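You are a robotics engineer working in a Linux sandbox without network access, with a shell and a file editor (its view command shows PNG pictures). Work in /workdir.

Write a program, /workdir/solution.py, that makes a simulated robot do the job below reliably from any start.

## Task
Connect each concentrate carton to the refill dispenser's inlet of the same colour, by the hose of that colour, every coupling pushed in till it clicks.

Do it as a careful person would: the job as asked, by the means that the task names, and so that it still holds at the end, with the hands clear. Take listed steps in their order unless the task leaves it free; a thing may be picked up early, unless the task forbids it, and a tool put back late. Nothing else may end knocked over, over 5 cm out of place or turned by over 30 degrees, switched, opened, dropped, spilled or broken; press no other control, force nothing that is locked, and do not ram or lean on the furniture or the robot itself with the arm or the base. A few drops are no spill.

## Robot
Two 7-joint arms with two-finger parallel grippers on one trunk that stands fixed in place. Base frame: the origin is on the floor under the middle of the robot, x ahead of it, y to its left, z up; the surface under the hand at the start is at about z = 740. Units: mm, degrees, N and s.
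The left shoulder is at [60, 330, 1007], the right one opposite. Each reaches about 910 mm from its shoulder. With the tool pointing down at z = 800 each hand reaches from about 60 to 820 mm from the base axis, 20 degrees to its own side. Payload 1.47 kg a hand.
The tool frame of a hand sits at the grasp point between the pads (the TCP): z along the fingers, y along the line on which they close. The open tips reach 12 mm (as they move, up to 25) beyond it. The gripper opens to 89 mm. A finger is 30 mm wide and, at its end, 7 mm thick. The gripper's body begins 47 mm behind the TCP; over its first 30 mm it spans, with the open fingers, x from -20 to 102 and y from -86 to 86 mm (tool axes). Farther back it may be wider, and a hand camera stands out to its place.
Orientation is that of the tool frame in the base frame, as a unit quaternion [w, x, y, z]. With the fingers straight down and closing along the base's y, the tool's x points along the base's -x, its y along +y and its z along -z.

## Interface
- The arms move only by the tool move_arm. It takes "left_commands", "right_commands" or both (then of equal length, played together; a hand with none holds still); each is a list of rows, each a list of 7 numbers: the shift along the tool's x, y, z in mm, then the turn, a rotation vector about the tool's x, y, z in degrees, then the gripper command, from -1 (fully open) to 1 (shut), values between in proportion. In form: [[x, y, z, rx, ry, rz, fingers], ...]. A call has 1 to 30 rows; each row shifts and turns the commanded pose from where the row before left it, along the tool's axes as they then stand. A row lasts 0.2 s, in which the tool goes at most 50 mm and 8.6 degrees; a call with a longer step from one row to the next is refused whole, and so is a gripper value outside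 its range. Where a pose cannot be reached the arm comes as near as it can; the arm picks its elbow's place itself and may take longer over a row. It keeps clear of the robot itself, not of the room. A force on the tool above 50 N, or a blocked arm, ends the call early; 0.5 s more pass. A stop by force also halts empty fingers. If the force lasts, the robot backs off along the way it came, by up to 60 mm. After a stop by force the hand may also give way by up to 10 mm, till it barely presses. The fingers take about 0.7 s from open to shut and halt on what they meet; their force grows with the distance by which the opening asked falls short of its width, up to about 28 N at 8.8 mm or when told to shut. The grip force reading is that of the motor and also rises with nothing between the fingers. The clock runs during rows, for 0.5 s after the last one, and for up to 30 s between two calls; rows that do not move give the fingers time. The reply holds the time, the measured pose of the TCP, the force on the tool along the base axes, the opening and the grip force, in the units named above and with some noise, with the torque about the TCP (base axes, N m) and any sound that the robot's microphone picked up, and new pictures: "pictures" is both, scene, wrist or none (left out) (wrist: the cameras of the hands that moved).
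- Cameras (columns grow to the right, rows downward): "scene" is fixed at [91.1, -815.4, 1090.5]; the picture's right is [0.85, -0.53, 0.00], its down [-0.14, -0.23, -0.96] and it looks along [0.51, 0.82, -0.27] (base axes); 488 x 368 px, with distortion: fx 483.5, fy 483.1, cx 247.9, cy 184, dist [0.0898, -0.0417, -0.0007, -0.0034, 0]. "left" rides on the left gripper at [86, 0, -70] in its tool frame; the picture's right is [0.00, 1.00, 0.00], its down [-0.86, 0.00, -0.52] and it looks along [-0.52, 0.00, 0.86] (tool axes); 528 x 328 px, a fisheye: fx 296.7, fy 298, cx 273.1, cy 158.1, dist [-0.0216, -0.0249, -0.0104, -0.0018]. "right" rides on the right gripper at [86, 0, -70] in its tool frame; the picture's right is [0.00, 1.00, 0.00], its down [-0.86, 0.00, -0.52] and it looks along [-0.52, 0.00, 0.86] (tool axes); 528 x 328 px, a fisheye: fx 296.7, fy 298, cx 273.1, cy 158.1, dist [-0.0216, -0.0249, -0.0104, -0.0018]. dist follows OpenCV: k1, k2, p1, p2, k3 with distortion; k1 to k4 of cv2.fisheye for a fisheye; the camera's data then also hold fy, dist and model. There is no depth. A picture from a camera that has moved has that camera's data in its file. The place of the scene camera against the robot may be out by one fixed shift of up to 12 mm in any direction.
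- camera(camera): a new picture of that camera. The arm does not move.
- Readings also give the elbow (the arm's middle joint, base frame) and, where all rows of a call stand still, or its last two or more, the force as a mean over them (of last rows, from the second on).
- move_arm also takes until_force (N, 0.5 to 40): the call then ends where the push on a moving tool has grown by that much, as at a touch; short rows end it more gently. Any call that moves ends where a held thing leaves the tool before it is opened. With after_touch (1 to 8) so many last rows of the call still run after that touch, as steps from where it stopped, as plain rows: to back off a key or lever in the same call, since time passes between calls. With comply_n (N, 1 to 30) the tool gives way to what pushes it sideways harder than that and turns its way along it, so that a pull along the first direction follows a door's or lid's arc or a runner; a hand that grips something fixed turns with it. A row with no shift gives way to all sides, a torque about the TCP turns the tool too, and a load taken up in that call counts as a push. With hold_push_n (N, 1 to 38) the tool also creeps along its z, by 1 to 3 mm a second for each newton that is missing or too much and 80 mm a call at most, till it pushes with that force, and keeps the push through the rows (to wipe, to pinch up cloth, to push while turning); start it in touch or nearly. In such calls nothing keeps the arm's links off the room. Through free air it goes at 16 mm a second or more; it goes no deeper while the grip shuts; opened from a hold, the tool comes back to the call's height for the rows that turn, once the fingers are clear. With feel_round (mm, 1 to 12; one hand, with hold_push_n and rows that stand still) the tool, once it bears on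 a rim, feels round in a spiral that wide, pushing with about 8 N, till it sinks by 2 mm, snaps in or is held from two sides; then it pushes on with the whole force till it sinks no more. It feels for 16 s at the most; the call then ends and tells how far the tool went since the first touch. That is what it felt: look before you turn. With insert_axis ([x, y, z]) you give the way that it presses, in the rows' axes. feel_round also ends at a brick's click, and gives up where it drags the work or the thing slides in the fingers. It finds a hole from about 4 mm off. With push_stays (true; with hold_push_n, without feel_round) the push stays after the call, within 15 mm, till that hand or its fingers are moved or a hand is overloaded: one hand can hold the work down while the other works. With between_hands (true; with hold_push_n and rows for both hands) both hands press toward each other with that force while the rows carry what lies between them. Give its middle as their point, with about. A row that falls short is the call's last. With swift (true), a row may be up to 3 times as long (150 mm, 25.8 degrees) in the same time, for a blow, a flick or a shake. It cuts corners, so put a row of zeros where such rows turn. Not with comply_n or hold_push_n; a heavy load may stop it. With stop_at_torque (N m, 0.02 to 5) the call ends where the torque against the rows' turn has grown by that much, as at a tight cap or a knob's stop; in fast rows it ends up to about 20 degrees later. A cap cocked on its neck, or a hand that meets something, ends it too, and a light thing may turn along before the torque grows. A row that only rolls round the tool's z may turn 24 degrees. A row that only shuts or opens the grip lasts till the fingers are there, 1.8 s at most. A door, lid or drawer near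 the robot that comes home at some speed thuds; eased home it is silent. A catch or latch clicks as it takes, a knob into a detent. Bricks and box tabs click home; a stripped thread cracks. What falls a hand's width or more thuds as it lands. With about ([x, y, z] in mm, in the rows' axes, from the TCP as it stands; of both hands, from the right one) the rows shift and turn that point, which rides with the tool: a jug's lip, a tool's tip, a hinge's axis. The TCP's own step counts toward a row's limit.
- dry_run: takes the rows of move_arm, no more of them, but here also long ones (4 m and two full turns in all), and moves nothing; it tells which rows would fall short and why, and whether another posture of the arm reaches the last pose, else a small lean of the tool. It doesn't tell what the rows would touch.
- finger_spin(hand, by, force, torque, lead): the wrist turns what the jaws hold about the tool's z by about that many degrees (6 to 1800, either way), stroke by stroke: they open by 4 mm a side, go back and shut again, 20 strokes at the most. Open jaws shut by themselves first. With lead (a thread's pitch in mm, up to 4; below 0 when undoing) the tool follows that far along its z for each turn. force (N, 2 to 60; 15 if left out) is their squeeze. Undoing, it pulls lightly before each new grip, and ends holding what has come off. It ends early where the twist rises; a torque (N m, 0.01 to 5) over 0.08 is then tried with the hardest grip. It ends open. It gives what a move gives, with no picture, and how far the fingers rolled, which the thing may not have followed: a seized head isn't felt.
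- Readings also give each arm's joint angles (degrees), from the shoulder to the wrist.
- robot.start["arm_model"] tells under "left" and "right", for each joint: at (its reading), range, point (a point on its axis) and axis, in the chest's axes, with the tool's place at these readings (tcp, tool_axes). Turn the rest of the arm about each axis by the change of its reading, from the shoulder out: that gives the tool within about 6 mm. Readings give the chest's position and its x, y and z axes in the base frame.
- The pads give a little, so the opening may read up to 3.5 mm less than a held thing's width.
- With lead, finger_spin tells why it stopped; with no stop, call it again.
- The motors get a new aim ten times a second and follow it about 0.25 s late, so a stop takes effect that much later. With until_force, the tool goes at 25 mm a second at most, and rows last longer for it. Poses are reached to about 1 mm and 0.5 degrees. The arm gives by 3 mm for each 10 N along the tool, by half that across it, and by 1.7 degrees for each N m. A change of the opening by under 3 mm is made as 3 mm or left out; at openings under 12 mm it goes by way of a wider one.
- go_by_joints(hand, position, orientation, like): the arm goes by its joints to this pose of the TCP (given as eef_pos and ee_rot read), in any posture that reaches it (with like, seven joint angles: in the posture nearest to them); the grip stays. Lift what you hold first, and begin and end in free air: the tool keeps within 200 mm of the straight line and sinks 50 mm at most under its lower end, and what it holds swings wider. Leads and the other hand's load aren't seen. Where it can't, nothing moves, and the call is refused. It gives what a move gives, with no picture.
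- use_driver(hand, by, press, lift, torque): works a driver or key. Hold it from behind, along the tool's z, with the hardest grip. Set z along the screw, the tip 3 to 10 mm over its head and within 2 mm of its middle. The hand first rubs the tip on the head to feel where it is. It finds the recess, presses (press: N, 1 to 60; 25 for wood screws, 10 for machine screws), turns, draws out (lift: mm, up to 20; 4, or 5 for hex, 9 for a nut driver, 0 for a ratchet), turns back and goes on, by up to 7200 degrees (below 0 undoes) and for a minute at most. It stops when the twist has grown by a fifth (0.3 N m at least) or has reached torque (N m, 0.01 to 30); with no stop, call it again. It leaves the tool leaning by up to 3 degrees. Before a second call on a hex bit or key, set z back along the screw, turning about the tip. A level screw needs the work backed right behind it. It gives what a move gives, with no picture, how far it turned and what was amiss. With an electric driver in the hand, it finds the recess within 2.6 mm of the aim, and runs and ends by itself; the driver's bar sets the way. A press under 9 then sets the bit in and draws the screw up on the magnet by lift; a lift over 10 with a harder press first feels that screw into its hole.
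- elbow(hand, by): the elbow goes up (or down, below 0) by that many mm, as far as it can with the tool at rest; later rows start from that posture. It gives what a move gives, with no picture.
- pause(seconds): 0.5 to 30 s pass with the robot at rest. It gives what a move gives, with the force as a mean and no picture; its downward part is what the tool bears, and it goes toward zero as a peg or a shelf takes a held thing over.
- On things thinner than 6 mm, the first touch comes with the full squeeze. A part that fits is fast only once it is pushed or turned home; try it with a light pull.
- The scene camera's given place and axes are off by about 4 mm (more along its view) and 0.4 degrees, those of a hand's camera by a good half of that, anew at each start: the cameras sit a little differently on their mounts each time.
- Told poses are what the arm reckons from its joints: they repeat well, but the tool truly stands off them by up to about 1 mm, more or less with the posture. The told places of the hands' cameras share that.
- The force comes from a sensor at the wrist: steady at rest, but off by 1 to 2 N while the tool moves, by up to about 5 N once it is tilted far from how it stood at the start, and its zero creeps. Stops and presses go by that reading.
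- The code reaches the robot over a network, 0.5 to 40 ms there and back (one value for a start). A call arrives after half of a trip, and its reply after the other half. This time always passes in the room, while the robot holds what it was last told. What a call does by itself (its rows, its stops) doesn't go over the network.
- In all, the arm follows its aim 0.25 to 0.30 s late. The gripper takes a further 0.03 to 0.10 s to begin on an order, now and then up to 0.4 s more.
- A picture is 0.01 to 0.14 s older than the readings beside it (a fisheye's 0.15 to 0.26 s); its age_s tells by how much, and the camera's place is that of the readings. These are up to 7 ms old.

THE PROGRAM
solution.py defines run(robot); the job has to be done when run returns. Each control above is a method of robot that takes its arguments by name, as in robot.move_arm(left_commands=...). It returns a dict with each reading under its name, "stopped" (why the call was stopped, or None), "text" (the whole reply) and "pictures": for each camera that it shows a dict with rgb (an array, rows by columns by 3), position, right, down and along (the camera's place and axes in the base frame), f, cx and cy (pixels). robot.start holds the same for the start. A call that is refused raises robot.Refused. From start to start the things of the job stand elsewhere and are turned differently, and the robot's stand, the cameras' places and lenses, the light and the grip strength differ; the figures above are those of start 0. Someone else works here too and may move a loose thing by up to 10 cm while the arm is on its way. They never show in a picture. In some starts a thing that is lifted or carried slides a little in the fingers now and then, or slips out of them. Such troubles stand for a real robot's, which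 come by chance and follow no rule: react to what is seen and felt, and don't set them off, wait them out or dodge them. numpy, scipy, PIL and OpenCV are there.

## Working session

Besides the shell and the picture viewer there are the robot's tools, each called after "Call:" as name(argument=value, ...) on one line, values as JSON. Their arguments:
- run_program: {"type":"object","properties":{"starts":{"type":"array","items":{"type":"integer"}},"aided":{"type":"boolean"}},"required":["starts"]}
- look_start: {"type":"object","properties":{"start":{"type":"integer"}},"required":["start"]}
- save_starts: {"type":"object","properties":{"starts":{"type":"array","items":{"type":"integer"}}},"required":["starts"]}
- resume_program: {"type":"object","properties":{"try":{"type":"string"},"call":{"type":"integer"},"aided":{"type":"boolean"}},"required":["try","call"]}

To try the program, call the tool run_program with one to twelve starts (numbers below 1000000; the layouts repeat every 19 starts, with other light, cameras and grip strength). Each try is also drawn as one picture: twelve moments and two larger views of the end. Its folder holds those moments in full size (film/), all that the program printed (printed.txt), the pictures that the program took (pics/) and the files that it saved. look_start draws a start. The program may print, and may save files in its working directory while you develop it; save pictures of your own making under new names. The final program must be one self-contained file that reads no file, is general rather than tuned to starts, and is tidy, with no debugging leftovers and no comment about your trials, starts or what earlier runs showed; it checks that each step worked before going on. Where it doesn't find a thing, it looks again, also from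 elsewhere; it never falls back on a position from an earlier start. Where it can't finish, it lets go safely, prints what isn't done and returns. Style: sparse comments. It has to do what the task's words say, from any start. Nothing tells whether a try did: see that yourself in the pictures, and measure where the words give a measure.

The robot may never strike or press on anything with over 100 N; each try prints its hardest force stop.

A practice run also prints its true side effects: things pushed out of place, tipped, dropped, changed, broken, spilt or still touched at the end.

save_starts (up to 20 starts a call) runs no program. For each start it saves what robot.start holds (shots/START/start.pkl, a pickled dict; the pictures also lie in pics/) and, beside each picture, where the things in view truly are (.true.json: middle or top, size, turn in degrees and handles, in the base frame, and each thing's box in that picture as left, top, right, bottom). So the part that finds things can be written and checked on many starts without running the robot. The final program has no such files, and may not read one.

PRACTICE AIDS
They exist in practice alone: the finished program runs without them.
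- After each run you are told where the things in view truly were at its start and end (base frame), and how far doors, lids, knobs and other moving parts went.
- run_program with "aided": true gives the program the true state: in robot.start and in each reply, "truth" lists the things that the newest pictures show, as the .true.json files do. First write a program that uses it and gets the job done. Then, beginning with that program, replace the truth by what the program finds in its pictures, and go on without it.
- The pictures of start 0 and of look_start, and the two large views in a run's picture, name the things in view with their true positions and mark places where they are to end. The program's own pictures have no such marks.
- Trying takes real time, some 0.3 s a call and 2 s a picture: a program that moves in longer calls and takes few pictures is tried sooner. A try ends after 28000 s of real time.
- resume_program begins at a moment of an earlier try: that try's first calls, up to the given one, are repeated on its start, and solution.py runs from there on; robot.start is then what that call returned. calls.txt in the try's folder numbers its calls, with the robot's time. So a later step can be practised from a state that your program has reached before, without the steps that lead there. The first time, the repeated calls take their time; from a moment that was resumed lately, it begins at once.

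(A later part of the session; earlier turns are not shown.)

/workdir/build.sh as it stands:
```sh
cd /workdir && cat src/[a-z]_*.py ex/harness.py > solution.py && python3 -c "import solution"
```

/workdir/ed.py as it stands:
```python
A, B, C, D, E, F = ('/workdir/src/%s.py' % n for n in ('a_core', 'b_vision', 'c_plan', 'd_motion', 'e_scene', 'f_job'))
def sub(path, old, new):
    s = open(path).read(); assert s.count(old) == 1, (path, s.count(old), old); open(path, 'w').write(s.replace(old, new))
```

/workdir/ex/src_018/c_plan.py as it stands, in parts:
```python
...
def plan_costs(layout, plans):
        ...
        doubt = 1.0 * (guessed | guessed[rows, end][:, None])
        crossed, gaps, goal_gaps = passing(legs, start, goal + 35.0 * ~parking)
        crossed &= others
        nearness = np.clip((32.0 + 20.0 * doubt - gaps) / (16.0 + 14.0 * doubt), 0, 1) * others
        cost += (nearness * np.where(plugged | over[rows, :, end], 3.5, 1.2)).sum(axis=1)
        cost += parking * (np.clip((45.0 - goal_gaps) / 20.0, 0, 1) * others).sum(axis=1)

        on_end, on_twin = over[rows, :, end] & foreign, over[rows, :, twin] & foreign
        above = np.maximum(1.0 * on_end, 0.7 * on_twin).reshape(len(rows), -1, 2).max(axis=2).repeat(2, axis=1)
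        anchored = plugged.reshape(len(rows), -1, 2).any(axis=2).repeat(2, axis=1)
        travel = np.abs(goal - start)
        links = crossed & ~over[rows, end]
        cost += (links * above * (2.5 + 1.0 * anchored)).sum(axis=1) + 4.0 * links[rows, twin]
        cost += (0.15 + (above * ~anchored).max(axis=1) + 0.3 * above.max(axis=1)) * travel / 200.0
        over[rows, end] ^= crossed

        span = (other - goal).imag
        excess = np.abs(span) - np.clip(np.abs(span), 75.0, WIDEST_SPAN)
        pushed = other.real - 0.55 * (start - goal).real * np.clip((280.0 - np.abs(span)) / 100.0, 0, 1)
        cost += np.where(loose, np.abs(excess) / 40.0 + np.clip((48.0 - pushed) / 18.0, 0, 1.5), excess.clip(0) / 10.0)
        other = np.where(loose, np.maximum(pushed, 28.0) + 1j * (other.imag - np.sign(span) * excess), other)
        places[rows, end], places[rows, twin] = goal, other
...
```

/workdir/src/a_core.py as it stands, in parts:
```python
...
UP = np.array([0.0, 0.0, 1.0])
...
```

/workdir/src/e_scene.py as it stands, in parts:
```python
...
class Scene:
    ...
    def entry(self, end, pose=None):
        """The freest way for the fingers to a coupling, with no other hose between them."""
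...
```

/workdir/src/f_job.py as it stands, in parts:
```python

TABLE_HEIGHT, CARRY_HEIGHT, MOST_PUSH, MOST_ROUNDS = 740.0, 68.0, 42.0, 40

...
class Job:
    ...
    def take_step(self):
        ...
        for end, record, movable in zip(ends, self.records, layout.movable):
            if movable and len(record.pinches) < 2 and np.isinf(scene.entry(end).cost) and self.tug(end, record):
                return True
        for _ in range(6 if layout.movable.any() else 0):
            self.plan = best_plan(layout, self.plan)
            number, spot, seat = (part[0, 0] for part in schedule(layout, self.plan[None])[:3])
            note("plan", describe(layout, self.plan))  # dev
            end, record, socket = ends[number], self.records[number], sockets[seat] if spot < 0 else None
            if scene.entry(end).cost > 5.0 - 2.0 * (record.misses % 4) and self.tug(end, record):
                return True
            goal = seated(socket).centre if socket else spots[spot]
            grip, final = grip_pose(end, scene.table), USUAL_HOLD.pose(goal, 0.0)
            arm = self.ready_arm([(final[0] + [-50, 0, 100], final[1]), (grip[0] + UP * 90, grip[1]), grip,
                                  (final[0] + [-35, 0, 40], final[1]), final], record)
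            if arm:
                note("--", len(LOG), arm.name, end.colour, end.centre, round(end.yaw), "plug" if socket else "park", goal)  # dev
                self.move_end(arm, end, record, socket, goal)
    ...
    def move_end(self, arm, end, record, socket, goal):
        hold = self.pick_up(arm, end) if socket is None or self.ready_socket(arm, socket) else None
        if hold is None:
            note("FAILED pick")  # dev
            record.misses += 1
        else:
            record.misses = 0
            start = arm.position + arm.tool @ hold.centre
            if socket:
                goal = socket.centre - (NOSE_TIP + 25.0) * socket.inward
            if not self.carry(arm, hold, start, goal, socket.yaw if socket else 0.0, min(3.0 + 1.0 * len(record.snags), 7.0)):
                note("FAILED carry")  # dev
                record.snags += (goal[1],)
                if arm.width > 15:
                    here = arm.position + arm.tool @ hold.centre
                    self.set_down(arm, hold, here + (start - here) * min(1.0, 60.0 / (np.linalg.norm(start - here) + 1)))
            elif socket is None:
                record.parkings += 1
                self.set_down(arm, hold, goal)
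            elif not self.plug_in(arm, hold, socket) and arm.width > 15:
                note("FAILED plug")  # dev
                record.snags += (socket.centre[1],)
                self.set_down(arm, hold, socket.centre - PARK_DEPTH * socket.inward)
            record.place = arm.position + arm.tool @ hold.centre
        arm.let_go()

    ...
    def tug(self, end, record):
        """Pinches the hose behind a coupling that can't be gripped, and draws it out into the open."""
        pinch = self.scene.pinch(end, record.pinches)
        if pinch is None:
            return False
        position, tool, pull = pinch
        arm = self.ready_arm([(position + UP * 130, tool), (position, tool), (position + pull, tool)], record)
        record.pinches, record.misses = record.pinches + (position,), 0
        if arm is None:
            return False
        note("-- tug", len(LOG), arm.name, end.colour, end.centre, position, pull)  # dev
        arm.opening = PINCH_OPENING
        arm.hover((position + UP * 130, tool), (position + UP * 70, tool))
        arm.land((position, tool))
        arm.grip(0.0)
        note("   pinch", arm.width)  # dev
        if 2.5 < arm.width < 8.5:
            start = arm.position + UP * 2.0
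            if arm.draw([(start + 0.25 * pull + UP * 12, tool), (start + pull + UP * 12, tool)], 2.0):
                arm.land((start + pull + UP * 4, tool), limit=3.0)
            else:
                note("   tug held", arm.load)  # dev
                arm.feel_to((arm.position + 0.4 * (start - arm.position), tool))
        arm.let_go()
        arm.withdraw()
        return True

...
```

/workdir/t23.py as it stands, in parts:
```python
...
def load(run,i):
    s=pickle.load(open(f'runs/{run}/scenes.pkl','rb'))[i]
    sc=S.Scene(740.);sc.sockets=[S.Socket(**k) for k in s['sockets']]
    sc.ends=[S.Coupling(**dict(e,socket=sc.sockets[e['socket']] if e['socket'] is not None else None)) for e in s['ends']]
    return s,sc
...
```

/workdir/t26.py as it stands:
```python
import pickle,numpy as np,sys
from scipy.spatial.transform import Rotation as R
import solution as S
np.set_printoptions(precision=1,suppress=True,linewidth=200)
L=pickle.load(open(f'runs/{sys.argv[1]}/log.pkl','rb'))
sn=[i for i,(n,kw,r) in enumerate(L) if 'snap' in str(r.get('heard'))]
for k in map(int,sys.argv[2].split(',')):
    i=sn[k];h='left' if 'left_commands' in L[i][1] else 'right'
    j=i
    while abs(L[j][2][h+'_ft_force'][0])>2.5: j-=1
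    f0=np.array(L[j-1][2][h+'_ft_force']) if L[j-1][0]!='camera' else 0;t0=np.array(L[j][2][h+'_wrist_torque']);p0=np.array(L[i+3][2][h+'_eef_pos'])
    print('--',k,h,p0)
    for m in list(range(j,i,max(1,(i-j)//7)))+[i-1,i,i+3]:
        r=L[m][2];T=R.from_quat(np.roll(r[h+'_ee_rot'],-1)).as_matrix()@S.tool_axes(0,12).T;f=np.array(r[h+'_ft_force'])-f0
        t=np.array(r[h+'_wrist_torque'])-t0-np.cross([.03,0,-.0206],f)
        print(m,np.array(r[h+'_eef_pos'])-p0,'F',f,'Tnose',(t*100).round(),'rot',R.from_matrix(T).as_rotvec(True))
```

```bash
cd /workdir && cat sv.py && python3 sv.py 019_start14 11,12,13,19,20,21 && python3 br.py 019_start14 11 21 -v | cut -c1-200
```

```text
"""usage: sv.py run first last [step] -> v/s.png : survey mosaics"""
import sys, pickle, cv2, numpy as np
run = sys.argv[1]
S = pickle.load(open(f'runs/{run}/scenes.pkl', 'rb'))
idx = [int(a) for a in sys.argv[2].split(',')] if len(sys.argv) == 3 else list(range(int(sys.argv[2]), min(len(S), int(sys.argv[3]) + 1)))
C = dict(pink=(255, 120, 190), purple=(200, 80, 255), blue=(60, 140, 255), green=(0, 220, 0), yellow=(255, 230, 0))
tiles = []
for i in idx:
    s = S[i]; im = s['im'].copy(); x0, y0 = s['corner']
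    px = lambda p: (int(round((y0 - p[1]) / 1.6)), int(round((x0 - p[0]) / 1.6)))
    for e in s['ends']:
        if e['socket'] is None:
            d = np.array([np.cos(np.radians(e['yaw'])), np.sin(np.radians(e['yaw'])), 0])
            cv2.line(im, px(e['centre']), px(e['centre'] + 30 * d), (255, 255, 255), 1)
    for k in s['sockets']:
        cv2.circle(im, px(k['centre']), 3, C[k['colour']], -1 if k['filled'] else 1)
    im = im[:205]
    cv2.putText(im, f"{i} c{s['call']}", (4, 198), 0, 0.45, (255, 255, 0), 1)
    tiles.append(im)
cols = 3 if len(tiles) > 4 else 2
while len(tiles) % cols: tiles.append(tiles[0] * 0)
out = np.vstack([np.hstack(tiles[k:k + cols]) for k in range(0, len(tiles), cols)])
if cols == 2: out = cv2.resize(out, None, fx=1.5, fy=1.5, interpolation=cv2.INTER_CUBIC)
cv2.imwrite('v/s.png', out[..., ::-1]); print(len(S), out.shape)
23 (410, 1539, 3)

#11 528 pu(95,227,0)52 bl(161,133,0)59
   3.8 pu1>232 bl1>145 | pu1/bl1 pu2/bl1 | bl1:2.8
   529 left purple [553 227 749] 53 plug [635 232 780] snap 29 3.6 14.9
#12 587 bl(160,133,1)57/0.9
   7.4 bl1>145 | pu1/bl1 pu2/bl1 | bl1:3.6 <pinch cost 13>
   tug 588 left blue [488 133 750] [438 59 766] [-49 -42 0 ] <touch@591 z770 F0,0,2> <pinch 0>
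#13 603 bl(163,130,1)61/0.9
   7.3 bl1>145 | pu1/bl1 pu2/bl1 | bl1:3.6 <pinch cost 15>
   tug 604 left blue [485 130 750 ] [439 53 766] [-56 -31 0 ] <touch@607 z770 F0,1,2> <pinch 0>
#14 619 bl(162,124,1)61
   6.2 bl1>145 | pu1/bl1 pu2/bl1 | bl1:3.2 <pinch cost 16>
   tug 620 left blue [486 124 750] [439 47 766] [-57 -31 0 ] <touch@623 z770 F0,0,1> <pinch 0>
#15 635 bl(163,124,2)64
   6.3 bl1>145 | pu1/bl1 pu2/bl1 | bl1:3.3 <pinch cost 17>
   tug 636 left blue [486 124 751] [448 54 766] [-62 -18 0 ] <touch@639 z774 F0,0,3> <pinch 0>
#16 651 bl(165,125,2)65
   7.0 bl1>145 | pu1/bl1 pu2/bl1 | bl1:3.3 <pinch cost 16>
   tug 652 left blue [483 125 751] [436 37 766] [-55 -34 0 ] <touch@655 z771 F1,0,2> <pinch 0>
#17 667 bl(165,124,1)67
   7.0 bl1>145 | pu1/bl1 pu2/bl1 | bl1:3.3 <pinch cost 20>
   tug 668 left blue [483 125 750] [439 35 766] [-54 -36 0 ] <touch@671 z770 F0,0,2> <pinch 0>
#18 683 bl(167,127,2)68/0.9
   7.5 bl1>145 | pu1/bl1 pu2/bl1 | bl1:3.6 <pinch cost 19>
   tug 684 left blue [481 127 751 ] [448 54 766] [-60 -23 0 ] <touch@687 z772 F0,0,3> <pinch 0>
#19 699 bl(166,127,1)66/0.9
   7.4 bl1>145 | pu1/bl1 pu2/bl1 | bl1:3.6 <pinch cost 18>
   tug 700 left blue [482 127 750] [447 56 766] [-61 -21 0 ] <touch@703 z772 F0,0,3> <pinch 0>
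#20 715 bl(167,128,1)66/0.9
   7.5 bl1>145 | pu1/bl1 pu2/bl1 | bl1:3.6 <pinch cost 20>
   tug 716 left blue [481 128 750] [446 56 766] [-61 -20 0 ] <touch@719 z771 F0,0,3> <pinch 0>
#21 731 bl(148,116,1)55
   0.3 bl1>145 | pu2/bl1 |
   732 left blue [501 116 750 ] 56 plug [635 145 780] snap 24 4.0 15.0
```

View /workdir/v/s.png

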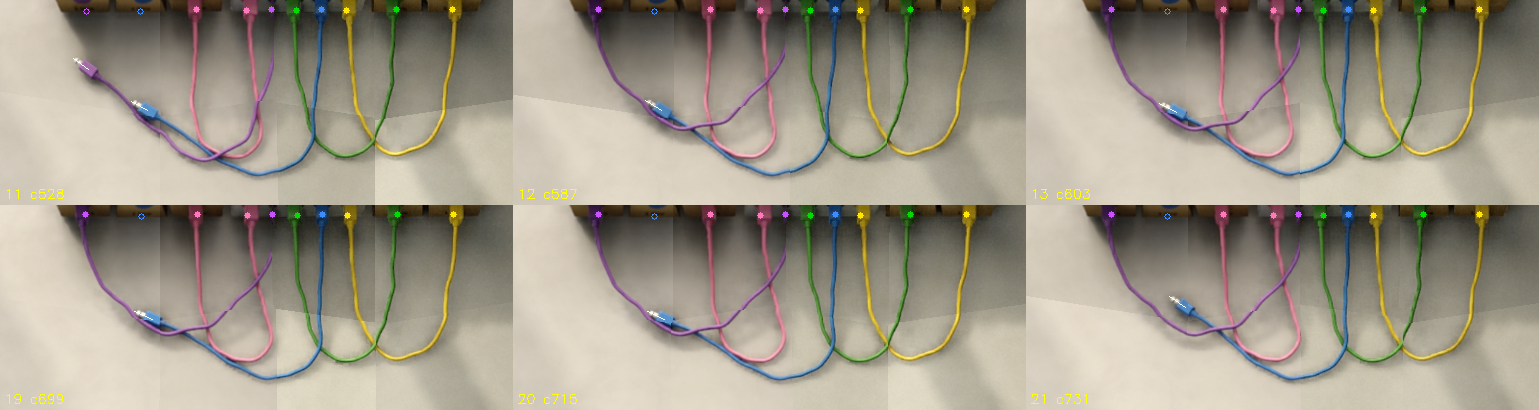

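```bash
cd /workdir && python3 sv.py 019_start16 10,11,12,13,14,16,17,18,19 && python3 br.py 019_start16 8 19 -v | cut -c1-200; cp v/s.png v/s1.png; python3 sv.py 019_start4 4,5,6,7,8,9,10,11,12,14,15,21,28,30,31,32,33,34; python3 br.py 019_start4 3 14 -v | cut -c1-220
```

```text
23 (615, 1539, 3)

#8 388 pi(63,25,1)9 pu(111,110,2)6 pu(102,32,0)5 bl(121,270,1)0 bl(123,190,1)-2
   6.2 bl1~309 pu2>-65 bl2~68 pu1>235 bl1>145 bl2>-146 pi1>55 | | pi1:0.8 pu2:1.9
   389 left blue [528 270 750] 1 park [554 309 749 ]
#9 414 pi(63,25,1)10 pu(111,110,2)7 pu(102,32,0)5 bl(95,309,1)3 bl(114,186,2)-14
   6.7 bl2~68 pu2>-65 pu1>235 bl1>145 bl2>-146 pi1>55 | | pi1:0.8 pu2:3.6
   415 left blue [535 186 751 ] -15 park [554 68 749 ]
#10 440 pi(59,24,0)9 pu(112,110,1)6 pu(102,30,0)4/0.9 bl(101,285,1)33 bl(93,66,1)-13
   4.3 pu1>235 bl1>145 pu2>-65 bl2>-146 pi1>55 | bl2/pu1 | pi1:0.4 pu2:3.6
   441 left purple [537 110 750] 6 plug [629 235 780] <touch@448 z818 F-1,0,0> snap 18 3.9 13.2
#11 503 pi(36,26,1)7 pu(77,41,1)-20/0.9 bl(100,283,1)29 bl(84,68,2)-23/0.9
   3.0 bl1>145 bl2>-146 pu2>-65 pi1>55 | bl2/pu2 | pi1:0.5 pu2:3.1 bl2:1.2
   504 left blue [549 283 750] 30 plug [638 145 780] snap 22 4.0 14.8
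#12 556 pi(36,26,1)8 pu(76,42,1)-24/0.9 bl(72,60,0)-20/0.8
   5.9 bl2>-146 pu2>-65 pi1>55 | bl1/pu1 bl1/pu2 bl2/pu1 bl2/pu2 | pi1:0.9 pu2:3.6 bl2:3.6 <pinch cost 5>
   tug 557 left blue [577 60 749] [530 77 769] [-41 49 0 ] <pinch 4>
#13 574 pi(33,19,0)4 pu(75,41,2)-35/0.9 bl(91,68,1)-31/0.9
   5.5 bl2>-146 pu2>-65 pi1>55 | bl1/pu1 bl1/pu2 bl2/pu1 bl2/pu2 | pi1:0.3 pu2:3.6 bl2:3.2 <pinch cost 7>
   tug 575 left blue [558 68 750] [524 89 768] [-31 57 0 ] <touch@578 z770 F0,0,0> <pinch 5>
#14 593 pi(32,17,1)4 pu(76,37,2)-38/0.9 bl(90,65,1)-34/0.9
   5.8 bl2>-146 pu2>-65 pi1>55 | bl1/pu1 bl1/pu2 bl2/pu1 bl2/pu2 | pu2:3.6 bl2:3.5 <pinch cost 9>
   tug 595 left blue [558 65 750] [525 88 768] [-28 58 0 ] <touch@598 z771 F0,0,0> <pinch 5>
#15 613 pi(33,17,1)4 pu(76,36,2)-38/0.9 bl(91,64,1)-34/0.9
   6.0 bl2>-146 pu2>-65 pi1>55 | bl1/pu1 bl2/pu1 bl2/pu2 | pu2:3.6 bl2:3.6 <pinch cost 11>
   tug 615 left blue [558 64 750] [525 87 768] [-28 58 0 ] <touch@618 z771 F0,0,0> <pinch 5>
#16 633 pi(32,15,1)3 pu(75,35,1)-37/0.9 bl(90,63,1)-33/0.8
   5.8 bl2>-146 pu2>-65 pi1>55 | bl1/pu1 bl1/pu2 bl2/pu1 bl2/pu2 | pu2:3.6 bl2:3.4 <pinch cost 16>
   tug 634 left blue [559 63 750] [508 94 768] [-31 56 0 ] <pinch 4>
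#17 651 pi(31,10,1)0 pu(78,34,1)-39/0.9 bl(94,65,1)-33/0.9 <pinch cost 2>
   tug 652 left pink [617 10 750] [537 12 766] [-65 1 0 ] <pinch 5>
#18 669 pi(73,18,0)4 pu(75,42,2)-34/0.9 bl(91,69,1)-31/0.9
   5.6 bl2>-146 pu2>-65 pi1>55 | bl1/pu1 bl2/pu1 bl2/pu2 | pi1:1.8 pu2:3.6 bl2:3.3 <pinch cost 9>
   tug 670 left blue [557 69 750] [506 99 768] [-32 56 0 ] <touch@673 z770 F0,0,0> <pinch 3>
#19 687 pi(70,17,0)4 pu(72,40,1)-34/0.9 bl(95,71,0)-34/0.9
   4.3 bl2>-146 pu2>-65 pi1>55 | bl1/pu1 bl2/pu1 bl2/pu2 | pi1:1.8 pu2:3.6 bl2:2.0
   689 right blue [554 71 749] -34 plug [635 -146 780] e3.3 -40.0 0.0 5.0 {in hand [1.1 0. 4.7] 2.0 3.0} <touch@717 z803 F0,0,0> <probe back -2 [-0 -0 -0]> snap 17 4.6 12.6
35 (1230, 1539, 3)

#3 125 pi(114,-127,2)-44/0.6 pu(79,176,0)45 bl(87,254,1)18 bl(95,93,2)-5 gr(135,-381,2)-30 gr(113,-305,1)-33/0.9 ye(123,-225,3)20/0.9 ye(111,-264,2)-10/0.9
   10.9 pi2>-26 bl1>142 ye1>-185 ye2~-413 bl2>-146 gr1>-107 gr2>-266 ye2>-353 pu1>232 | bl2/pu1 ye1/gr1 ye1/gr2 ye2/gr1 | gr1:0.7 ye2:0.5
   127 right pink [535 -128 751] -45 plug [635 -26 780] <touch@139 z783 F-1,0,2> <FAILED pick>
#4 149 pi(114,-127,2)-44/0.7 pi(96,-109,1)-13/0.7 pu(79,176,1)45 bl(95,93,1)-6 bl(87,254,1)18 gr(135,-380,3)-30 gr(113,-304,1)-32 ye(123,-225,4)20/0.9 ye(112,-264,3)-10/0.9
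   14.5 pu1>232 pi1>52 pi2>-24 ye1>-185 ye2~-413 gr1>-107 gr2>-266 ye2>-353 bl2>-146 bl1>142 | pi2/pu2 pu1/pi2 pu2/pi2 bl2/pu1 ye1/gr1 ye1/gr2 ye2/gr1 ye2/gr2 | pi1:2.2 pi2:2.4 gr1:0.8 ye2:0.6
   150 left purple [570 176 750] 46 plug [635 232 780] snap 23 0.1 13.6
#5 204 pi(107,-94,3)-37/0.8 pi(138,-94,1)-73/0.7 bl(54,129,2)-5 bl(86,255,1)17 gr(135,-381,2)-30 gr(113,-304,1)-32 ye(123,-225,4)20/0.9 ye(111,-264,3)-10/0.9
   11.7 ye1>-185 ye2~-413 pi1>52 pi2>-24 bl2>-146 bl1>142 gr1>-107 gr2>-266 ye2>-353 | ye1/gr1 ye1/gr2 ye2/gr1 ye2/gr2 | pi1:1.4 pi2:2.5 gr1:0.7 ye2:0.5
   205 right yellow [526 -225 753] 20 plug [638 -185 780] e0.4 0.0 0.0 0.0 <touch@217 z775 F0,0,0> snap 24 5.5 15.0
#6 256 pi(107,-94,3)-37/0.9 pi(138,-94,1)-73/0.7 bl(54,129,2)-5 bl(86,255,0)17 gr(135,-380,3)-42 gr(91,-302,2)-45/0.9 ye(88,-264,3)-26/0.9
   11.6 pi1>52 pi2>-24 gr1>-107 bl2>-146 ye2~-322 gr2>-266 bl1>142 ye2>-353 | gr1/ye2 gr2/ye2 ye1/gr1 ye2/gr1 | pi1:1.5 pi2:2.5 gr1:1.3 ye2:1.0
   257 left pink [542 -94 752] -37 plug [635 52 780] e2.8 15.0 0.0 5.0 snap 22 4.0 14.8
#7 313 pi(23,21,30)-26 bl(86,255,0)17 bl(59,136,3)-3 gr(134,-381,3)-42 gr(91,-302,1)-45/0.9 ye(88,-265,3)-27/0.9/22 <pinch cost 18>
   tug 314 left pink [626 21 779] [581 44 801] [-35 54 0 ] <pinch 5>
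#8 332 pi(45,81,1)-18/0.9 bl(60,141,2)2 bl(86,255,1)17 gr(134,-381,2)-42 gr(91,-302,1)-45/0.9 ye(88,-265,2)-26/0.9
   13.5 bl2>-146 bl1>142 pi2>-24 gr1>-107 ye2~-322 gr2>-266 ye2>-353 | pu1/pi2 bl2/pi2 gr1/ye2 gr2/ye2 ye1/gr1 ye2/gr1 | gr1:1.3 ye2:1.0
   334 right blue [589 141 751] 3 plug [638 -146 780] <no click: push 12 touch -0 depth -0 [-16 -1 6]> <felt [5 -0 3] None> snap 37 5.1 13.4
#9 405 pi(32,99,0)17 bl(109,178,0)57 gr(135,-380,2)-42 gr(91,-302,1)-45 ye(88,-264,3)-26/0.9
   11.6 pi2>-24 gr1>-107 ye2~-322 bl1>142 gr2>-266 ye2>-353 | pu1/bl1 pu2/pi2 pu2/bl1 gr1/ye2 gr2/ye2 ye1/gr1 ye2/gr1 | bl1:0.9 gr1:1.3 ye2:1.1
   406 left pink [617 99 749] 17 plug [637 -24 780 ] snap 24 3.3 13.0
#10 459 bl(122,145,0)61 gr(135,-380,3)-42 gr(91,-302,2)-45 ye(88,-264,3)-27/0.9
   5.7 bl1>142 gr1>-107 ye2~-322 gr2>-266 ye2>-353 | pu2/bl1 gr1/ye2 gr2/ye2 ye1/gr1 ye2/gr1 | gr1:1.3 ye2:1.1
   460 left blue [527 145 749] 62 plug [635 142 780] snap 30 1.7 13.1
#11 522 gr(134,-380,3)-42 gr(92,-302,2)-45/0.9 ye(88,-264,3)-26/0.9
   6.7 gr1>-107 ye2~-322 gr2>-266 ye2>-353 | gr1/ye2 gr2/ye2 ye1/gr1 ye2/gr1 | gr1:1.3 ye2:1.1
   523 right green [557 -302 751] -46 plug [638 -107 780] e2.3 15.0 0.0 0.0 {in hand [-0.5 -0. -0.1] -2.25 3.0} <touch@552 z804 F0,-1,0> <probe back 2 [-0 -0 0]> snap 32 3.8 13.7
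#12 591 gr(147,-320,2)-52 ye(35,-114,3)-7/0.7 <pinch cost 22>
   tug 592 right yellow [613 -114 752] [464 -107 776] [-57 -29 0 ] <pinch 5> <touch@597 z778 F1,-1,0> <tug held [2 0 1]>
#13 609 gr(142,-326,3)-53 ye(35,-115,3)-5/0.7 <pinch cost 23>
   tug 611 right yellow [614 -115 752] [574 -112 777] [-41 50 0 ] <touch@614 z782 F0,-1,2> <pinch 4> <touch@616 z784 F3,0,0> <tug held [5 2 0]>
#14 628 gr(141,-326,0)-53 ye(38,-131,4)-13/0.5
   14.8 gr2>-266 ye2>-353 | bl2/ye2 gr1/ye1 gr1/ye2 | ye2:3.6
   629 right green [507 -326 750 ] -53 plug [638 -266 780] snap 23 5.0 15.3
```

View /workdir/v/s1.png

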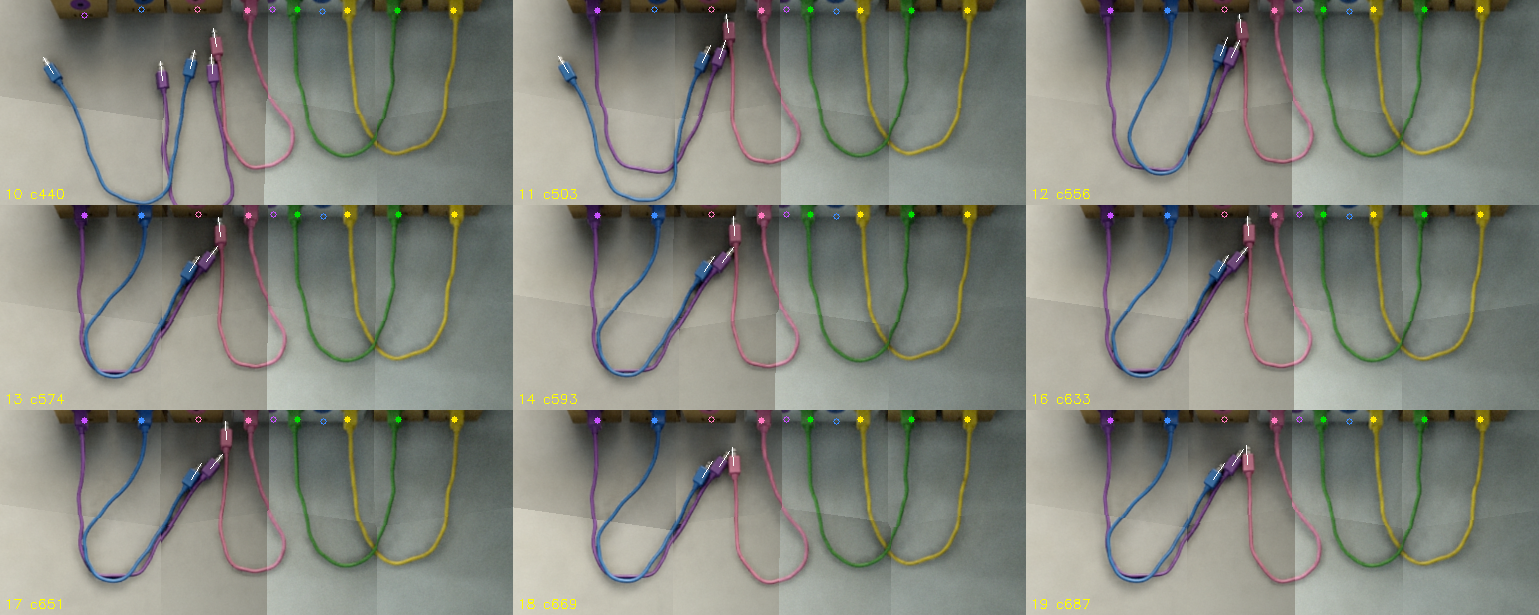

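View /workdir/v/s.png

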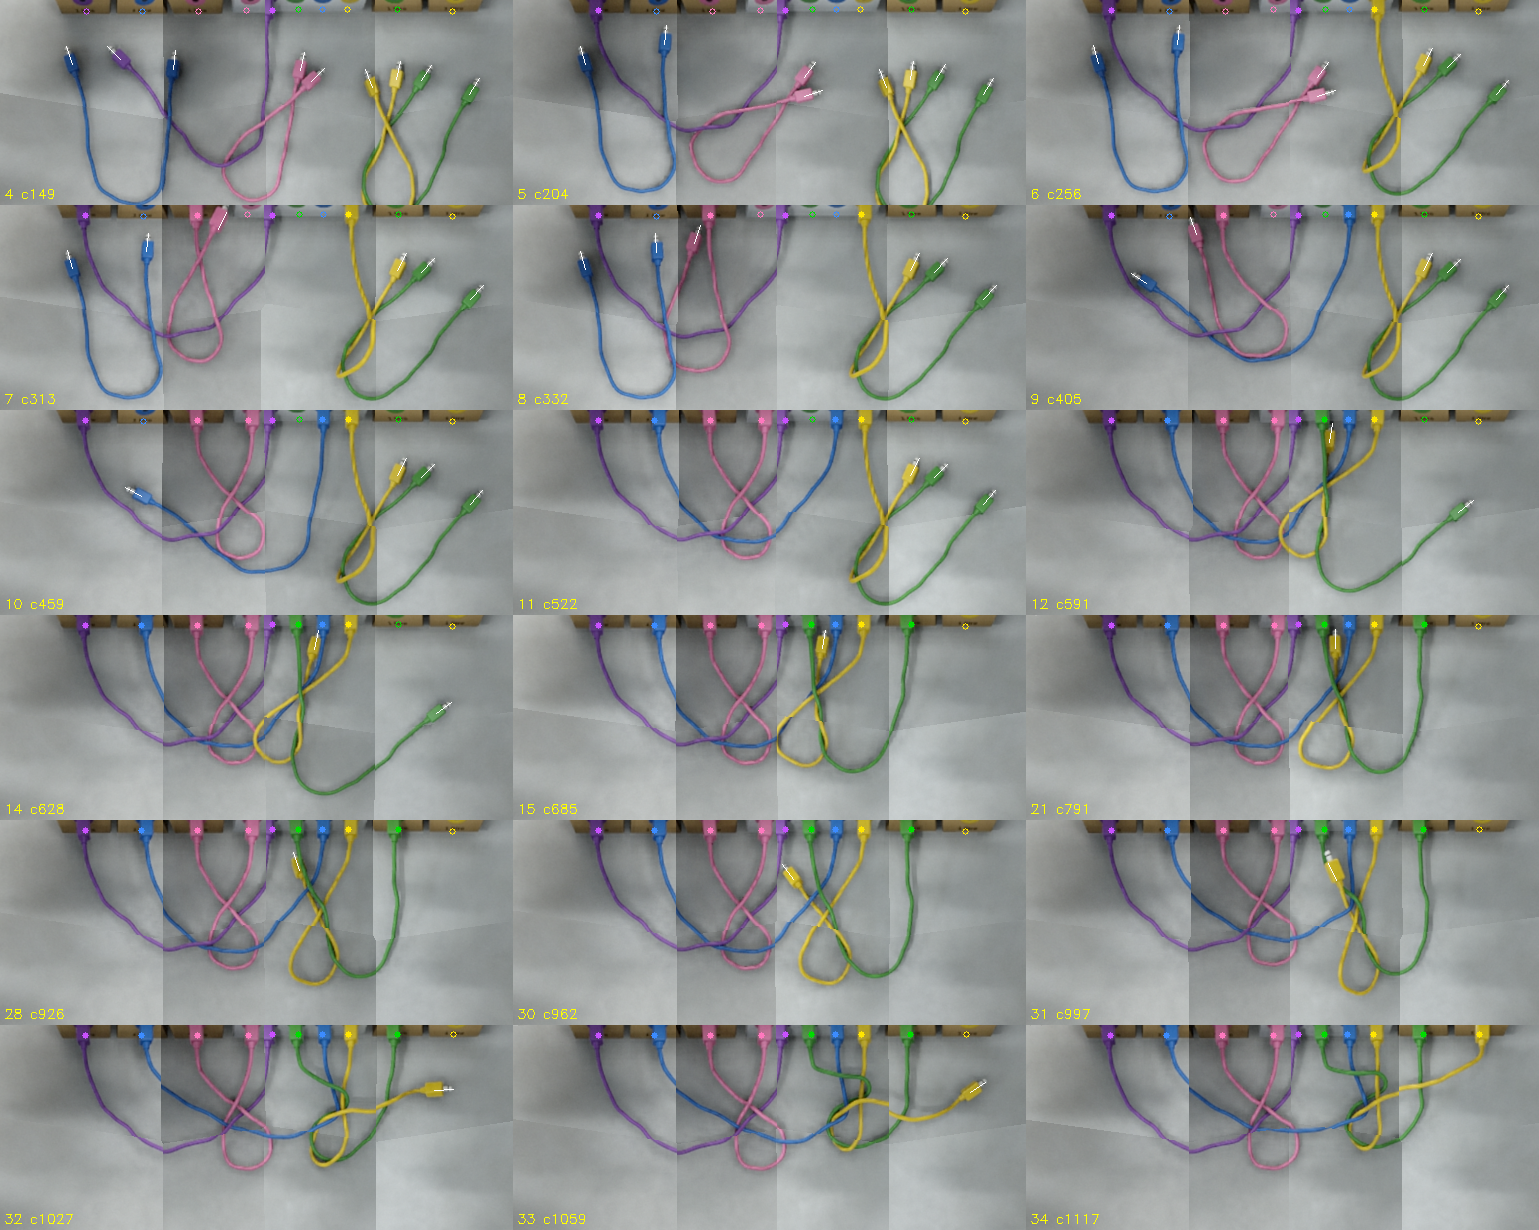

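```bash
cd /workdir && python3 - <<'E'
from ed import *
sub(F,'''scene.entry(end).cost > 5.0 - 2.0 * (record.misses % 4) and''','''scene.entry(end).cost > 7.0 + 2.5 * (len(record.pinches) - record.misses) and''')
sub(F,'''        record.pinches, record.misses = record.pinches + (position,), 0
''','''        record.pinches += (position,)
''')
sub(F,'''            record.misses = 0
            start =''','''            record.misses, record.pinches = 0, ()
            start =''')
sub(F,'''(start + pull + UP * 12, tool)], 2.0):''','''(start + pull + UP * 12, tool)], min(1.6 + 0.4 * len(record.pinches), 4.0)):''')
sub(F,'''740.0, 68.0, 42.0, 40''','''740.0, 68.0, 42.0, 60''')
sub(C,'''        above = np.maximum(1.0 * on_end, 0.7 * on_twin).reshape(len(rows), -1, 2).max(axis=2).repeat(2, axis=1)
''','''        riding = np.maximum(1.0 * on_end, 0.7 * on_twin)
        above = riding.reshape(len(rows), -1, 2).max(axis=2).repeat(2, axis=1)
''')
sub(C,'''(above * ~anchored).max(axis=1)''','''(riding * ~plugged).max(axis=1)''')
E
sh build.sh; python3 t26.py 019_start16 1,4 | cut -c1-150; python3 t26.py 019_start14 7 | cut -c1-150; python3 - <<'E'
import sys; sys.path.insert(0,'/workdir')
from t23 import *
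for run,i,col in (('019_start14',12,'blue'),('019_start14',14,'blue'),('019_start16',12,'blue'),('019_start16',12,'purple'),('019_start4',12,'yellow')):
    s,sc=load(run,i);print(run,i,[sc.entry(e) for e in sc.ends if e.colour==col and not e.socket])
E
```

```text
-- 1 right [ 624.2 -104.5  800.9]
131 [-11.3   0.2  -0.2] F [-0.9  0.2  0.4] Tnose [-0. -1. -1.] rot [ 0.1 -0.3  0. ]
132 [-10.    0.3   0.2] F [-6.2 -1.8  2.3] Tnose [-0. -7. -2.] rot [ 0.1  0.4 -0.2]
133 [-9.7  0.5  0.1] F [-7.7 -2.2  2.3] Tnose [-2. -5. -2.] rot [-0.1  0.3 -0.2]
134 [-8.9  0.3  0.2] F [-10.1  -3.1   3.2] Tnose [ 0. -7. -3.] rot [-0.1  0.3 -0.2]
135 [-6.2  0.  -0.3] F [-9.2 -2.1  2.6] Tnose [-3. -8. -3.] rot [-0.  -0.4  0.2]
136 [-6.   0.2  0. ] F [-11.9  -3.5   4.1] Tnose [-4.  2. -5.] rot [-0.1  0.1 -0. ]
137 [-5.6  0.2  0.1] F [-14.8  -3.6   3.5] Tnose [-2. -2. -4.] rot [-0.1  0.4  0.1]
138 [-5.5  0.1 -0.1] F [-16.1  -2.8   3.7] Tnose [-3. -0. -4.] rot [-0.   0.2  0.2]
139 [-5.   0.2  0.1] F [-20.   -3.4   4.8] Tnose [-4. -5. -5.] rot [-0.   0.3  0.3]
140 [-4.8  0.1 -0.2] F [-22.7  -4.1   5.5] Tnose [-3. -9. -4.] rot [-0.  -0.1  0.3]
141 [-4.6  0.1 -0.1] F [-24.1  -4.2   5. ] Tnose [-2. -7. -4.] rot [-0.   0.1  0.5]
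142 [-4.   0.1  0.1] F [-27.2  -3.9   4.5] Tnose [-5. -6. -4.] rot [-0.3  0.3  0.3]
143 [-3.9  0.1  0.1] F [-29.8  -4.6   5.3] Tnose [-5. -6. -5.] rot [-0.4  0.4  0.3]
143 [-3.9  0.1  0.1] F [-29.8  -4.6   5.3] Tnose [-5. -6. -5.] rot [-0.4  0.4  0.3]
144 [-0.1  0.1 -0.2] F [-21.9  -1.5   1.8] Tnose [ 2.  9. -8.] rot [-0.2 -0.4  0.4]
147 [0. 0. 0.] F [-4.   2.6 -3.3] Tnose [6. 4. 3.] rot [ 0.2 -0.3  0.3]
-- 4 right [ 625.3 -265.3  800.5]
353 [-12.    0.4   0.6] F [-1.1 -0.6  1. ] Tnose [1. 1. 2.] rot [ 0.2  0.2 -0.1]
355 [-10.7   0.4   0.8] F [-7.2 -0.4  2.7] Tnose [ 1. -6.  1.] rot [0.1 0.2 0. ]
357 [-8.4  0.6  0.6] F [-10.6  -0.7   4.3] Tnose [ 3. -4.  2.] rot [0.  0.3 0. ]
359 [-6.5  0.6  0.5] F [-14.3  -2.    4.5] Tnose [  2. -10.   2.] rot [ 0.1  0.2 -0.1]
361 [-5.9  0.4  0.4] F [-20.2  -2.2   5.9] Tnose [ -0. -14.  -0.] rot [0.1 0.2 0. ]
363 [-5.4  0.7  0.3] F [-26.   -2.3   5.9] Tnose [ -1. -13.  -0.] rot [ 0.   0.2 -0.3]
365 [-4.8  0.8  0.3] F [-29.7  -2.5   5.6] Tnose [  2. -15.   1.] rot [ 0.   0.3 -0.2]
367 [-4.6  0.8  0.3] F [-33.1  -2.5   5.4] Tnose [  2. -14.   1.] rot [-0.2  0.3 -0. ]
369 [-3.6  0.7 -0.1] F [-33.6  -1.7   2.8] Tnose [ -1. -19.   0.] rot [-0.1 -0.  -0. ]
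370 [-3.4  0.7 -0.1] F [-35.9  -1.7   3.4] Tnose [ -3. -18.  -1.] rot [-0.1  0.2 -0. ]
371 [-0.1  0.8 -0.8] F [-27.4   0.6  -2.4] Tnose [  3. -28.  -5.] rot [ 0.  -0.2  0. ]
374 [0. 0. 0.] F [-6.9  0.7 -4.7] Tnose [  9. -20.  10.] rot [ 0.2 -0.2  0. ]
-- 7 left [623.6 -64.5 799.8]
497 [-11.6  -0.5   0.2] F [ 0.   0.1 -0.4] Tnose [-0. -1. -0.] rot [ 0.2  0.4 -0.1]
499 [-9.4 -0.3  1.1] F [-4.2  1.1  1.6] Tnose [3. 0. 2.] rot [ 0.1  0.1 -0.1]
501 [-6.5 -0.3  1. ] F [-7.2  2.1  2.6] Tnose [  1. -11.   3.] rot [0.1 0.1 0. ]
503 [-5.7 -0.3  0.5] F [-12.6   3.8   4.2] Tnose [ -3. -14.   3.] rot [ 0.2 -0.2  0. ]
505 [-5.2 -0.3  0.8] F [-17.9   4.4   4.8] Tnose [ -2. -14.   3.] rot [ 0.3  0.3 -0.2]
507 [-4.1 -0.4  0.7] F [-22.4   5.4   4.9] Tnose [  1. -14.   4.] rot [ 0.3  0.1 -0.2]
509 [-1.2 -0.3  0.4] F [-23.2   4.2   4.1] Tnose [  6. -27.   5.] rot [ 0.1  0.1 -0.3]
510 [-1.1 -0.3  0.4] F [-24.1   3.6   3.1] Tnose [  6. -31.   6.] rot [ 0.3  0.1 -0.4]
511 [ 0.1 -0.3  0.2] F [-25.    3.7   3.5] Tnose [ -2. -22.   6.] rot [ 0.3 -0.  -0.2]
514 [0. 0. 0.] F [-5.1 -3.  -3.5] Tnose [  3. -13.   5.] rot [-0.1 -0.3 -0.5]
019_start14 12 [Entry(cost=np.float64(8.538385406535388), landing=np.float64(0.0), seat=np.float64(0.0), lift=0.0)]
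019_start14 14 [Entry(cost=np.float64(5.375060965015524), landing=np.float64(0.0), seat=np.float64(0.0), lift=0.0)]
019_start16 12 [Entry(cost=np.float64(7.82675170496231), landing=np.float64(-45.0), seat=np.float64(0.0), lift=5.0)]
019_start16 12 [Entry(cost=np.float64(10.713154588281341), landing=np.float64(-30.0), seat=np.float64(0.0), lift=0.0)]
019_start4 12 [Entry(cost=inf, landing=0.0, seat=0.0, lift=0.0)]
```

Call:
run_program(starts=[76,77,78,79,81])

```text
start 76: the program ran to its end; ended at 1612 s after 826 calls; force stops 0; side effects: none; picture: runs/020_start76/film.png
truly, at the start (base frame, mm): purple hose middle [404.0, 88.0, 744.0]; purple hose coupling middle [537.0, 135.0, 749.0], turned -88.0 degrees; purple hose coupling middle [542.0, 55.0, 749.0], turned -87.0 degrees; blue hose middle [334.0, 189.0, 745.0]; blue hose coupling middle [481.0, 180.0, 749.0], turned -110.0 degrees; blue hose coupling middle [424.0, 69.0, 750.0], turned -128.0 degrees; pink hose middle [435.0, -50.0, 744.0]; pink hose coupling middle [574.0, -26.0, 749.0], turned -97.0 degrees; pink hose coupling middle [564.0, -105.0, 749.0], turned -97.0 degrees; green hose middle [387.0, -344.0, 744.0]; green hose coupling middle [526.0, -368.0, 749.0], turned -84.0 degrees; green hose coupling middle [517.0, -289.0, 749.0], turned -84.0 degrees; yellow hose middle [455.0, -221.0, 744.0]; yellow hose coupling middle [594.0, -245.0, 749.0], turned -83.0 degrees; yellow hose coupling middle [585.0, -165.0, 749.0], turned -83.0 degrees; whitener carton middle [733.0, -265.0, 790.0], turned -90.0 degrees
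truly, at the end (base frame, mm): purple hose middle [523.0, 85.0, 761.0]; purple hose coupling middle [639.0, 235.0, 780.0], turned -89.0 degrees; purple hose coupling middle [638.0, -65.0, 780.0], turned -90.0 degrees; blue hose middle [520.0, 2.0, 765.0]; blue hose coupling middle [639.0, 145.0, 780.0], turned -89.0 degrees; blue hose coupling middle [639.0, -145.0, 780.0], turned -92.0 degrees; pink hose middle [506.0, 15.0, 758.0]; pink hose coupling middle [639.0, 55.0, 779.0], turned -90.0 degrees; pink hose coupling middle [639.0, -25.0, 780.0], turned -90.0 degrees; green hose middle [507.0, -187.0, 760.0]; green hose coupling middle [639.0, -265.0, 780.0], turned -90.0 degrees; green hose coupling middle [639.0, -105.0, 780.0], turned -89.0 degrees; yellow hose middle [508.0, -265.0, 759.0]; yellow hose coupling middle [640.0, -355.0, 780.0], turned -90.0 degrees; yellow hose coupling middle [639.0, -185.0, 780.0], turned -90.0 degrees; sweeper wheel middle [640.0, 582.0, 770.0], turned -90.0 degrees

start 77: the program ran to its end; ended at 2673 s after 1379 calls; force stops 0; side effects: none; picture: runs/020_start77/film.png
truly, at the start (base frame, mm): purple hose middle [363.0, 212.0, 744.0]; purple hose coupling middle [504.0, 219.0, 749.0], turned -103.0 degrees; purple hose coupling middle [485.0, 142.0, 749.0], turned -104.0 degrees; blue hose middle [313.0, 250.0, 746.0]; blue hose coupling middle [392.0, 370.0, 749.0], turned -47.0 degrees; blue hose coupling middle [421.0, 325.0, 750.0], turned -38.0 degrees; pink hose middle [342.0, 3.0, 746.0]; pink hose coupling middle [457.0, 94.0, 749.0], turned -67.0 degrees; pink hose coupling middle [475.0, 18.0, 749.0], turned -63.0 degrees; green hose middle [315.0, -149.0, 744.0];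 green hose coupling middle [389.0, -257.0, 749.0], turned -123.0 degrees; green hose coupling middle [454.0, -208.0, 749.0], turned -126.0 degrees; yellow hose middle [306.0, -102.0, 748.0]; yellow hose coupling middle [435.0, -82.0, 750.0], turned -66.0 degrees; yellow hose coupling middle [436.0, -52.0, 750.0], turned -82.0 degrees; hand wash carton middle [632.0, 155.0, 790.0], turned -90.0 degrees
truly, at the end (base frame, mm): purple hose middle [422.0, 186.0, 761.0]; purple hose coupling middle [538.0, 338.0, 780.0], turned -86.0 degrees; purple hose coupling middle [539.0, 36.0, 780.0], turned -92.0 degrees; blue hose middle [421.0, 103.0, 764.0]; blue hose coupling middle [539.0, 245.0, 780.0], turned -89.0 degrees; blue hose coupling middle [539.0, -44.0, 780.0], turned -92.0 degrees; pink hose middle [431.0, 51.0, 763.0]; pink hose coupling middle [539.0, 154.0, 780.0], turned -88.0 degrees; pink hose coupling middle [539.0, 74.0, 780.0], turned -88.0 degrees; green hose middle [407.0, -86.0, 757.0]; green hose coupling middle [539.0, -165.0, 780.0], turned -91.0 degrees; green hose coupling middle [539.0, -5.0, 779.0], turned -90.0 degrees; yellow hose middle [432.0, -149.0, 762.0]; yellow hose coupling middle [539.0, -306.0, 780.0], turned -90.0 degrees; yellow hose coupling middle [539.0, -84.0, 780.0], turned -92.0 degrees; bleach carton middle [632.0, 343.0, 790.0], turned -87.0 degrees

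start 78: the program ran to its end; ended at 1342 s after 692 calls; force stops 0; side effects: none; picture: runs/020_start78/film.png
truly, at the start (base frame, mm): purple hose middle [365.0, 107.0, 744.0]; purple hose coupling middle [487.0, 178.0, 749.0], turned -76.0 degrees; purple hose coupling middle [506.0, 100.0, 749.0], turned -76.0 degrees; blue hose middle [404.0, 249.0, 744.0]; blue hose coupling middle [519.0, 331.0, 749.0], turned -71.0 degrees; blue hose coupling middle [545.0, 256.0, 749.0], turned -71.0 degrees; pink hose middle [404.0, -27.0, 744.0]; pink hose coupling middle [544.0, 11.0, 749.0], turned -89.0 degrees; pink hose coupling middle [534.0, -64.0, 749.0], turned -89.0 degrees; green hose middle [336.0, -207.0, 745.0]; green hose coupling middle [472.0, -238.0, 749.0], turned -87.0 degrees; green hose coupling middle [472.0, -165.0, 749.0], turned -88.0 degrees; yellow hose middle [358.0, -183.0, 744.0]; yellow hose coupling middle [506.0, -175.0, 749.0], turned -73.0 degrees; yellow hose coupling middle [468.0, -117.0, 749.0], turned -81.0 degrees; hand wash carton middle [682.0, 105.0, 790.0], turned -90.0 degrees
truly, at the end (base frame, mm): purple hose middle [473.0, 135.0, 763.0]; purple hose coupling middle [589.0, 285.0, 780.0], turned -89.0 degrees; purple hose coupling middle [589.0, -15.0, 780.0], turned -90.0 degrees; blue hose middle [470.0, 50.0, 767.0]; blue hose coupling middle [589.0, 195.0, 780.0], turned -88.0 degrees; blue hose coupling middle [589.0, -94.0, 780.0], turned -91.0 degrees; pink hose middle [456.0, 61.0, 758.0]; pink hose coupling middle [589.0, 105.0, 780.0], turned -90.0 degrees; pink hose coupling middle [589.0, 25.0, 780.0], turned -90.0 degrees; green hose middle [457.0, -133.0, 759.0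]; green hose coupling middle [589.0, -215.0, 780.0], turned -90.0 degrees; green hose coupling middle [589.0, -55.0, 780.0], turned -90.0 degrees; yellow hose middle [457.0, -218.0, 760.0]; yellow hose coupling middle [589.0, -305.0, 780.0], turned -90.0 degrees; yellow hose coupling middle [589.0, -135.0, 780.0], turned -90.0 degrees; sweeper wheel middle [590.0, 632.0, 770.0], turned -90.0 degrees

start 79: the program ran to its end; ended at 1496 s after 751 calls; force stops 0; side effects: none; picture: runs/020_start79/film.png
truly, at the start (base frame, mm): purple hose middle [273.0, 68.0, 744.0]; purple hose coupling middle [403.0, 124.0, 749.0], turned -83.0 degrees; purple hose coupling middle [413.0, 45.0, 749.0], turned -83.0 degrees; blue hose middle [316.0, 304.0, 744.0]; blue hose coupling middle [436.0, 379.0, 749.0], turned -75.0 degrees; blue hose coupling middle [457.0, 301.0, 749.0], turned -75.0 degrees; pink hose middle [356.0, 57.0, 745.0]; pink hose coupling middle [494.0, 97.0, 749.0], turned -96.0 degrees; pink hose coupling middle [486.0, 17.0, 749.0], turned -96.0 degrees; green hose middle [329.0, -209.0, 744.0]; green hose coupling middle [441.0, -288.0, 749.0], turned -109.0 degrees; green hose coupling middle [475.0, -215.0, 749.0], turned -106.0 degrees; yellow hose middle [354.0, -78.0, 744.0]; yellow hose coupling middle [493.0, -115.0, 749.0], turned -89.0 degrees; yellow hose coupling middle [486.0, -35.0, 749.0], turned -88.0 degrees; floor cleaner carton middle [632.0, 245.0, 790.0], turned -90.0 degrees
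truly, at the end (base frame, mm): purple hose middle [424.0, 186.0, 758.0]; purple hose coupling middle [539.0, 335.0, 780.0], turned -89.0 degrees; purple hose coupling middle [539.0, 36.0, 780.0], turned -91.0 degrees; blue hose middle [420.0, 100.0, 764.0]; blue hose coupling middle [539.0, 244.0, 780.0], turned -88.0 degrees; blue hose coupling middle [539.0, -44.0, 780.0], turned -92.0 degrees; pink hose middle [407.0, 104.0, 759.0]; pink hose coupling middle [539.0, 155.0, 780.0], turned -90.0 degrees; pink hose coupling middle [539.0, 75.0, 780.0], turned -90.0 degrees; green hose middle [407.0, -84.0, 763.0]; green hose coupling middle [539.0, -166.0, 780.0], turned -90.0 degrees; green hose coupling middle [539.0, -5.0, 780.0], turned -90.0 degrees; yellow hose middle [408.0, -169.0, 759.0]; yellow hose coupling middle [539.0, -256.0, 780.0], turned -90.0 degrees; yellow hose coupling middle [539.0, -85.0, 780.0], turned -90.0 degrees; bleach carton middle [633.0, 335.0, 790.0], turned -90.0 degrees

start 81: the program ran to its end; ended at 1408 s after 743 calls; force stops 0; side effects: none; picture: runs/020_start81/film.png
truly, at the start (base frame, mm): purple hose middle [353.0, 211.0, 745.0]; purple hose coupling middle [492.0, 211.0, 749.0], turned -108.0 degrees; purple hose coupling middle [473.0, 135.0, 749.0], turned -105.0 degrees; blue hose middle [300.0, 312.0, 745.0]; blue hose coupling middle [422.0, 380.0, 749.0], turned -75.0 degrees; blue hose coupling middle [428.0, 339.0, 749.0], turned -61.0 degrees; pink hose middle [311.0, 61.0, 744.0]; pink hose coupling middle [451.0, 80.0, 749.0], turned -99.0 degrees; pink hose coupling middle [439.0, 1.0, 749.0], turned -99.0 degrees; green hose middle [318.0, -149.0, 744.0]; green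 hose coupling middle [453.0, -190.0, 749.0], turned -90.0 degrees; green hose coupling middle [454.0, -110.0, 749.0], turned -91.0 degrees; yellow hose middle [311.0, -102.0, 745.0]; yellow hose coupling middle [446.0, -145.0, 749.0], turned -91.0 degrees; yellow hose coupling middle [447.0, -65.0, 749.0], turned -91.0 degrees; floor cleaner carton middle [632.0, 245.0, 790.0], turned -90.0 degrees
truly, at the end (base frame, mm): purple hose middle [424.0, 188.0, 763.0]; purple hose coupling middle [539.0, 340.0, 780.0], turned -89.0 degrees; purple hose coupling middle [539.0, 35.0, 780.0], turned -91.0 degrees; blue hose middle [420.0, 100.0, 765.0]; blue hose coupling middle [538.0, 244.0, 780.0], turned -88.0 degrees; blue hose coupling middle [539.0, -45.0, 780.0], turned -91.0 degrees; pink hose middle [407.0, 101.0, 757.0]; pink hose coupling middle [539.0, 155.0, 780.0], turned -90.0 degrees; pink hose coupling middle [539.0, 75.0, 780.0], turned -90.0 degrees; green hose middle [406.0, -84.0, 761.0]; green hose coupling middle [538.0, -165.0, 780.0], turned -91.0 degrees; green hose coupling middle [539.0, -5.0, 780.0], turned -89.0 degrees; yellow hose middle [408.0, -174.0, 760.0]; yellow hose coupling middle [539.0, -260.0, 780.0], turned -90.0 degrees; yellow hose coupling middle [539.0, -86.0, 780.0], turned -89.0 degrees; bleach carton middle [633.0, 341.0, 790.0], turned -90.0 degrees
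```

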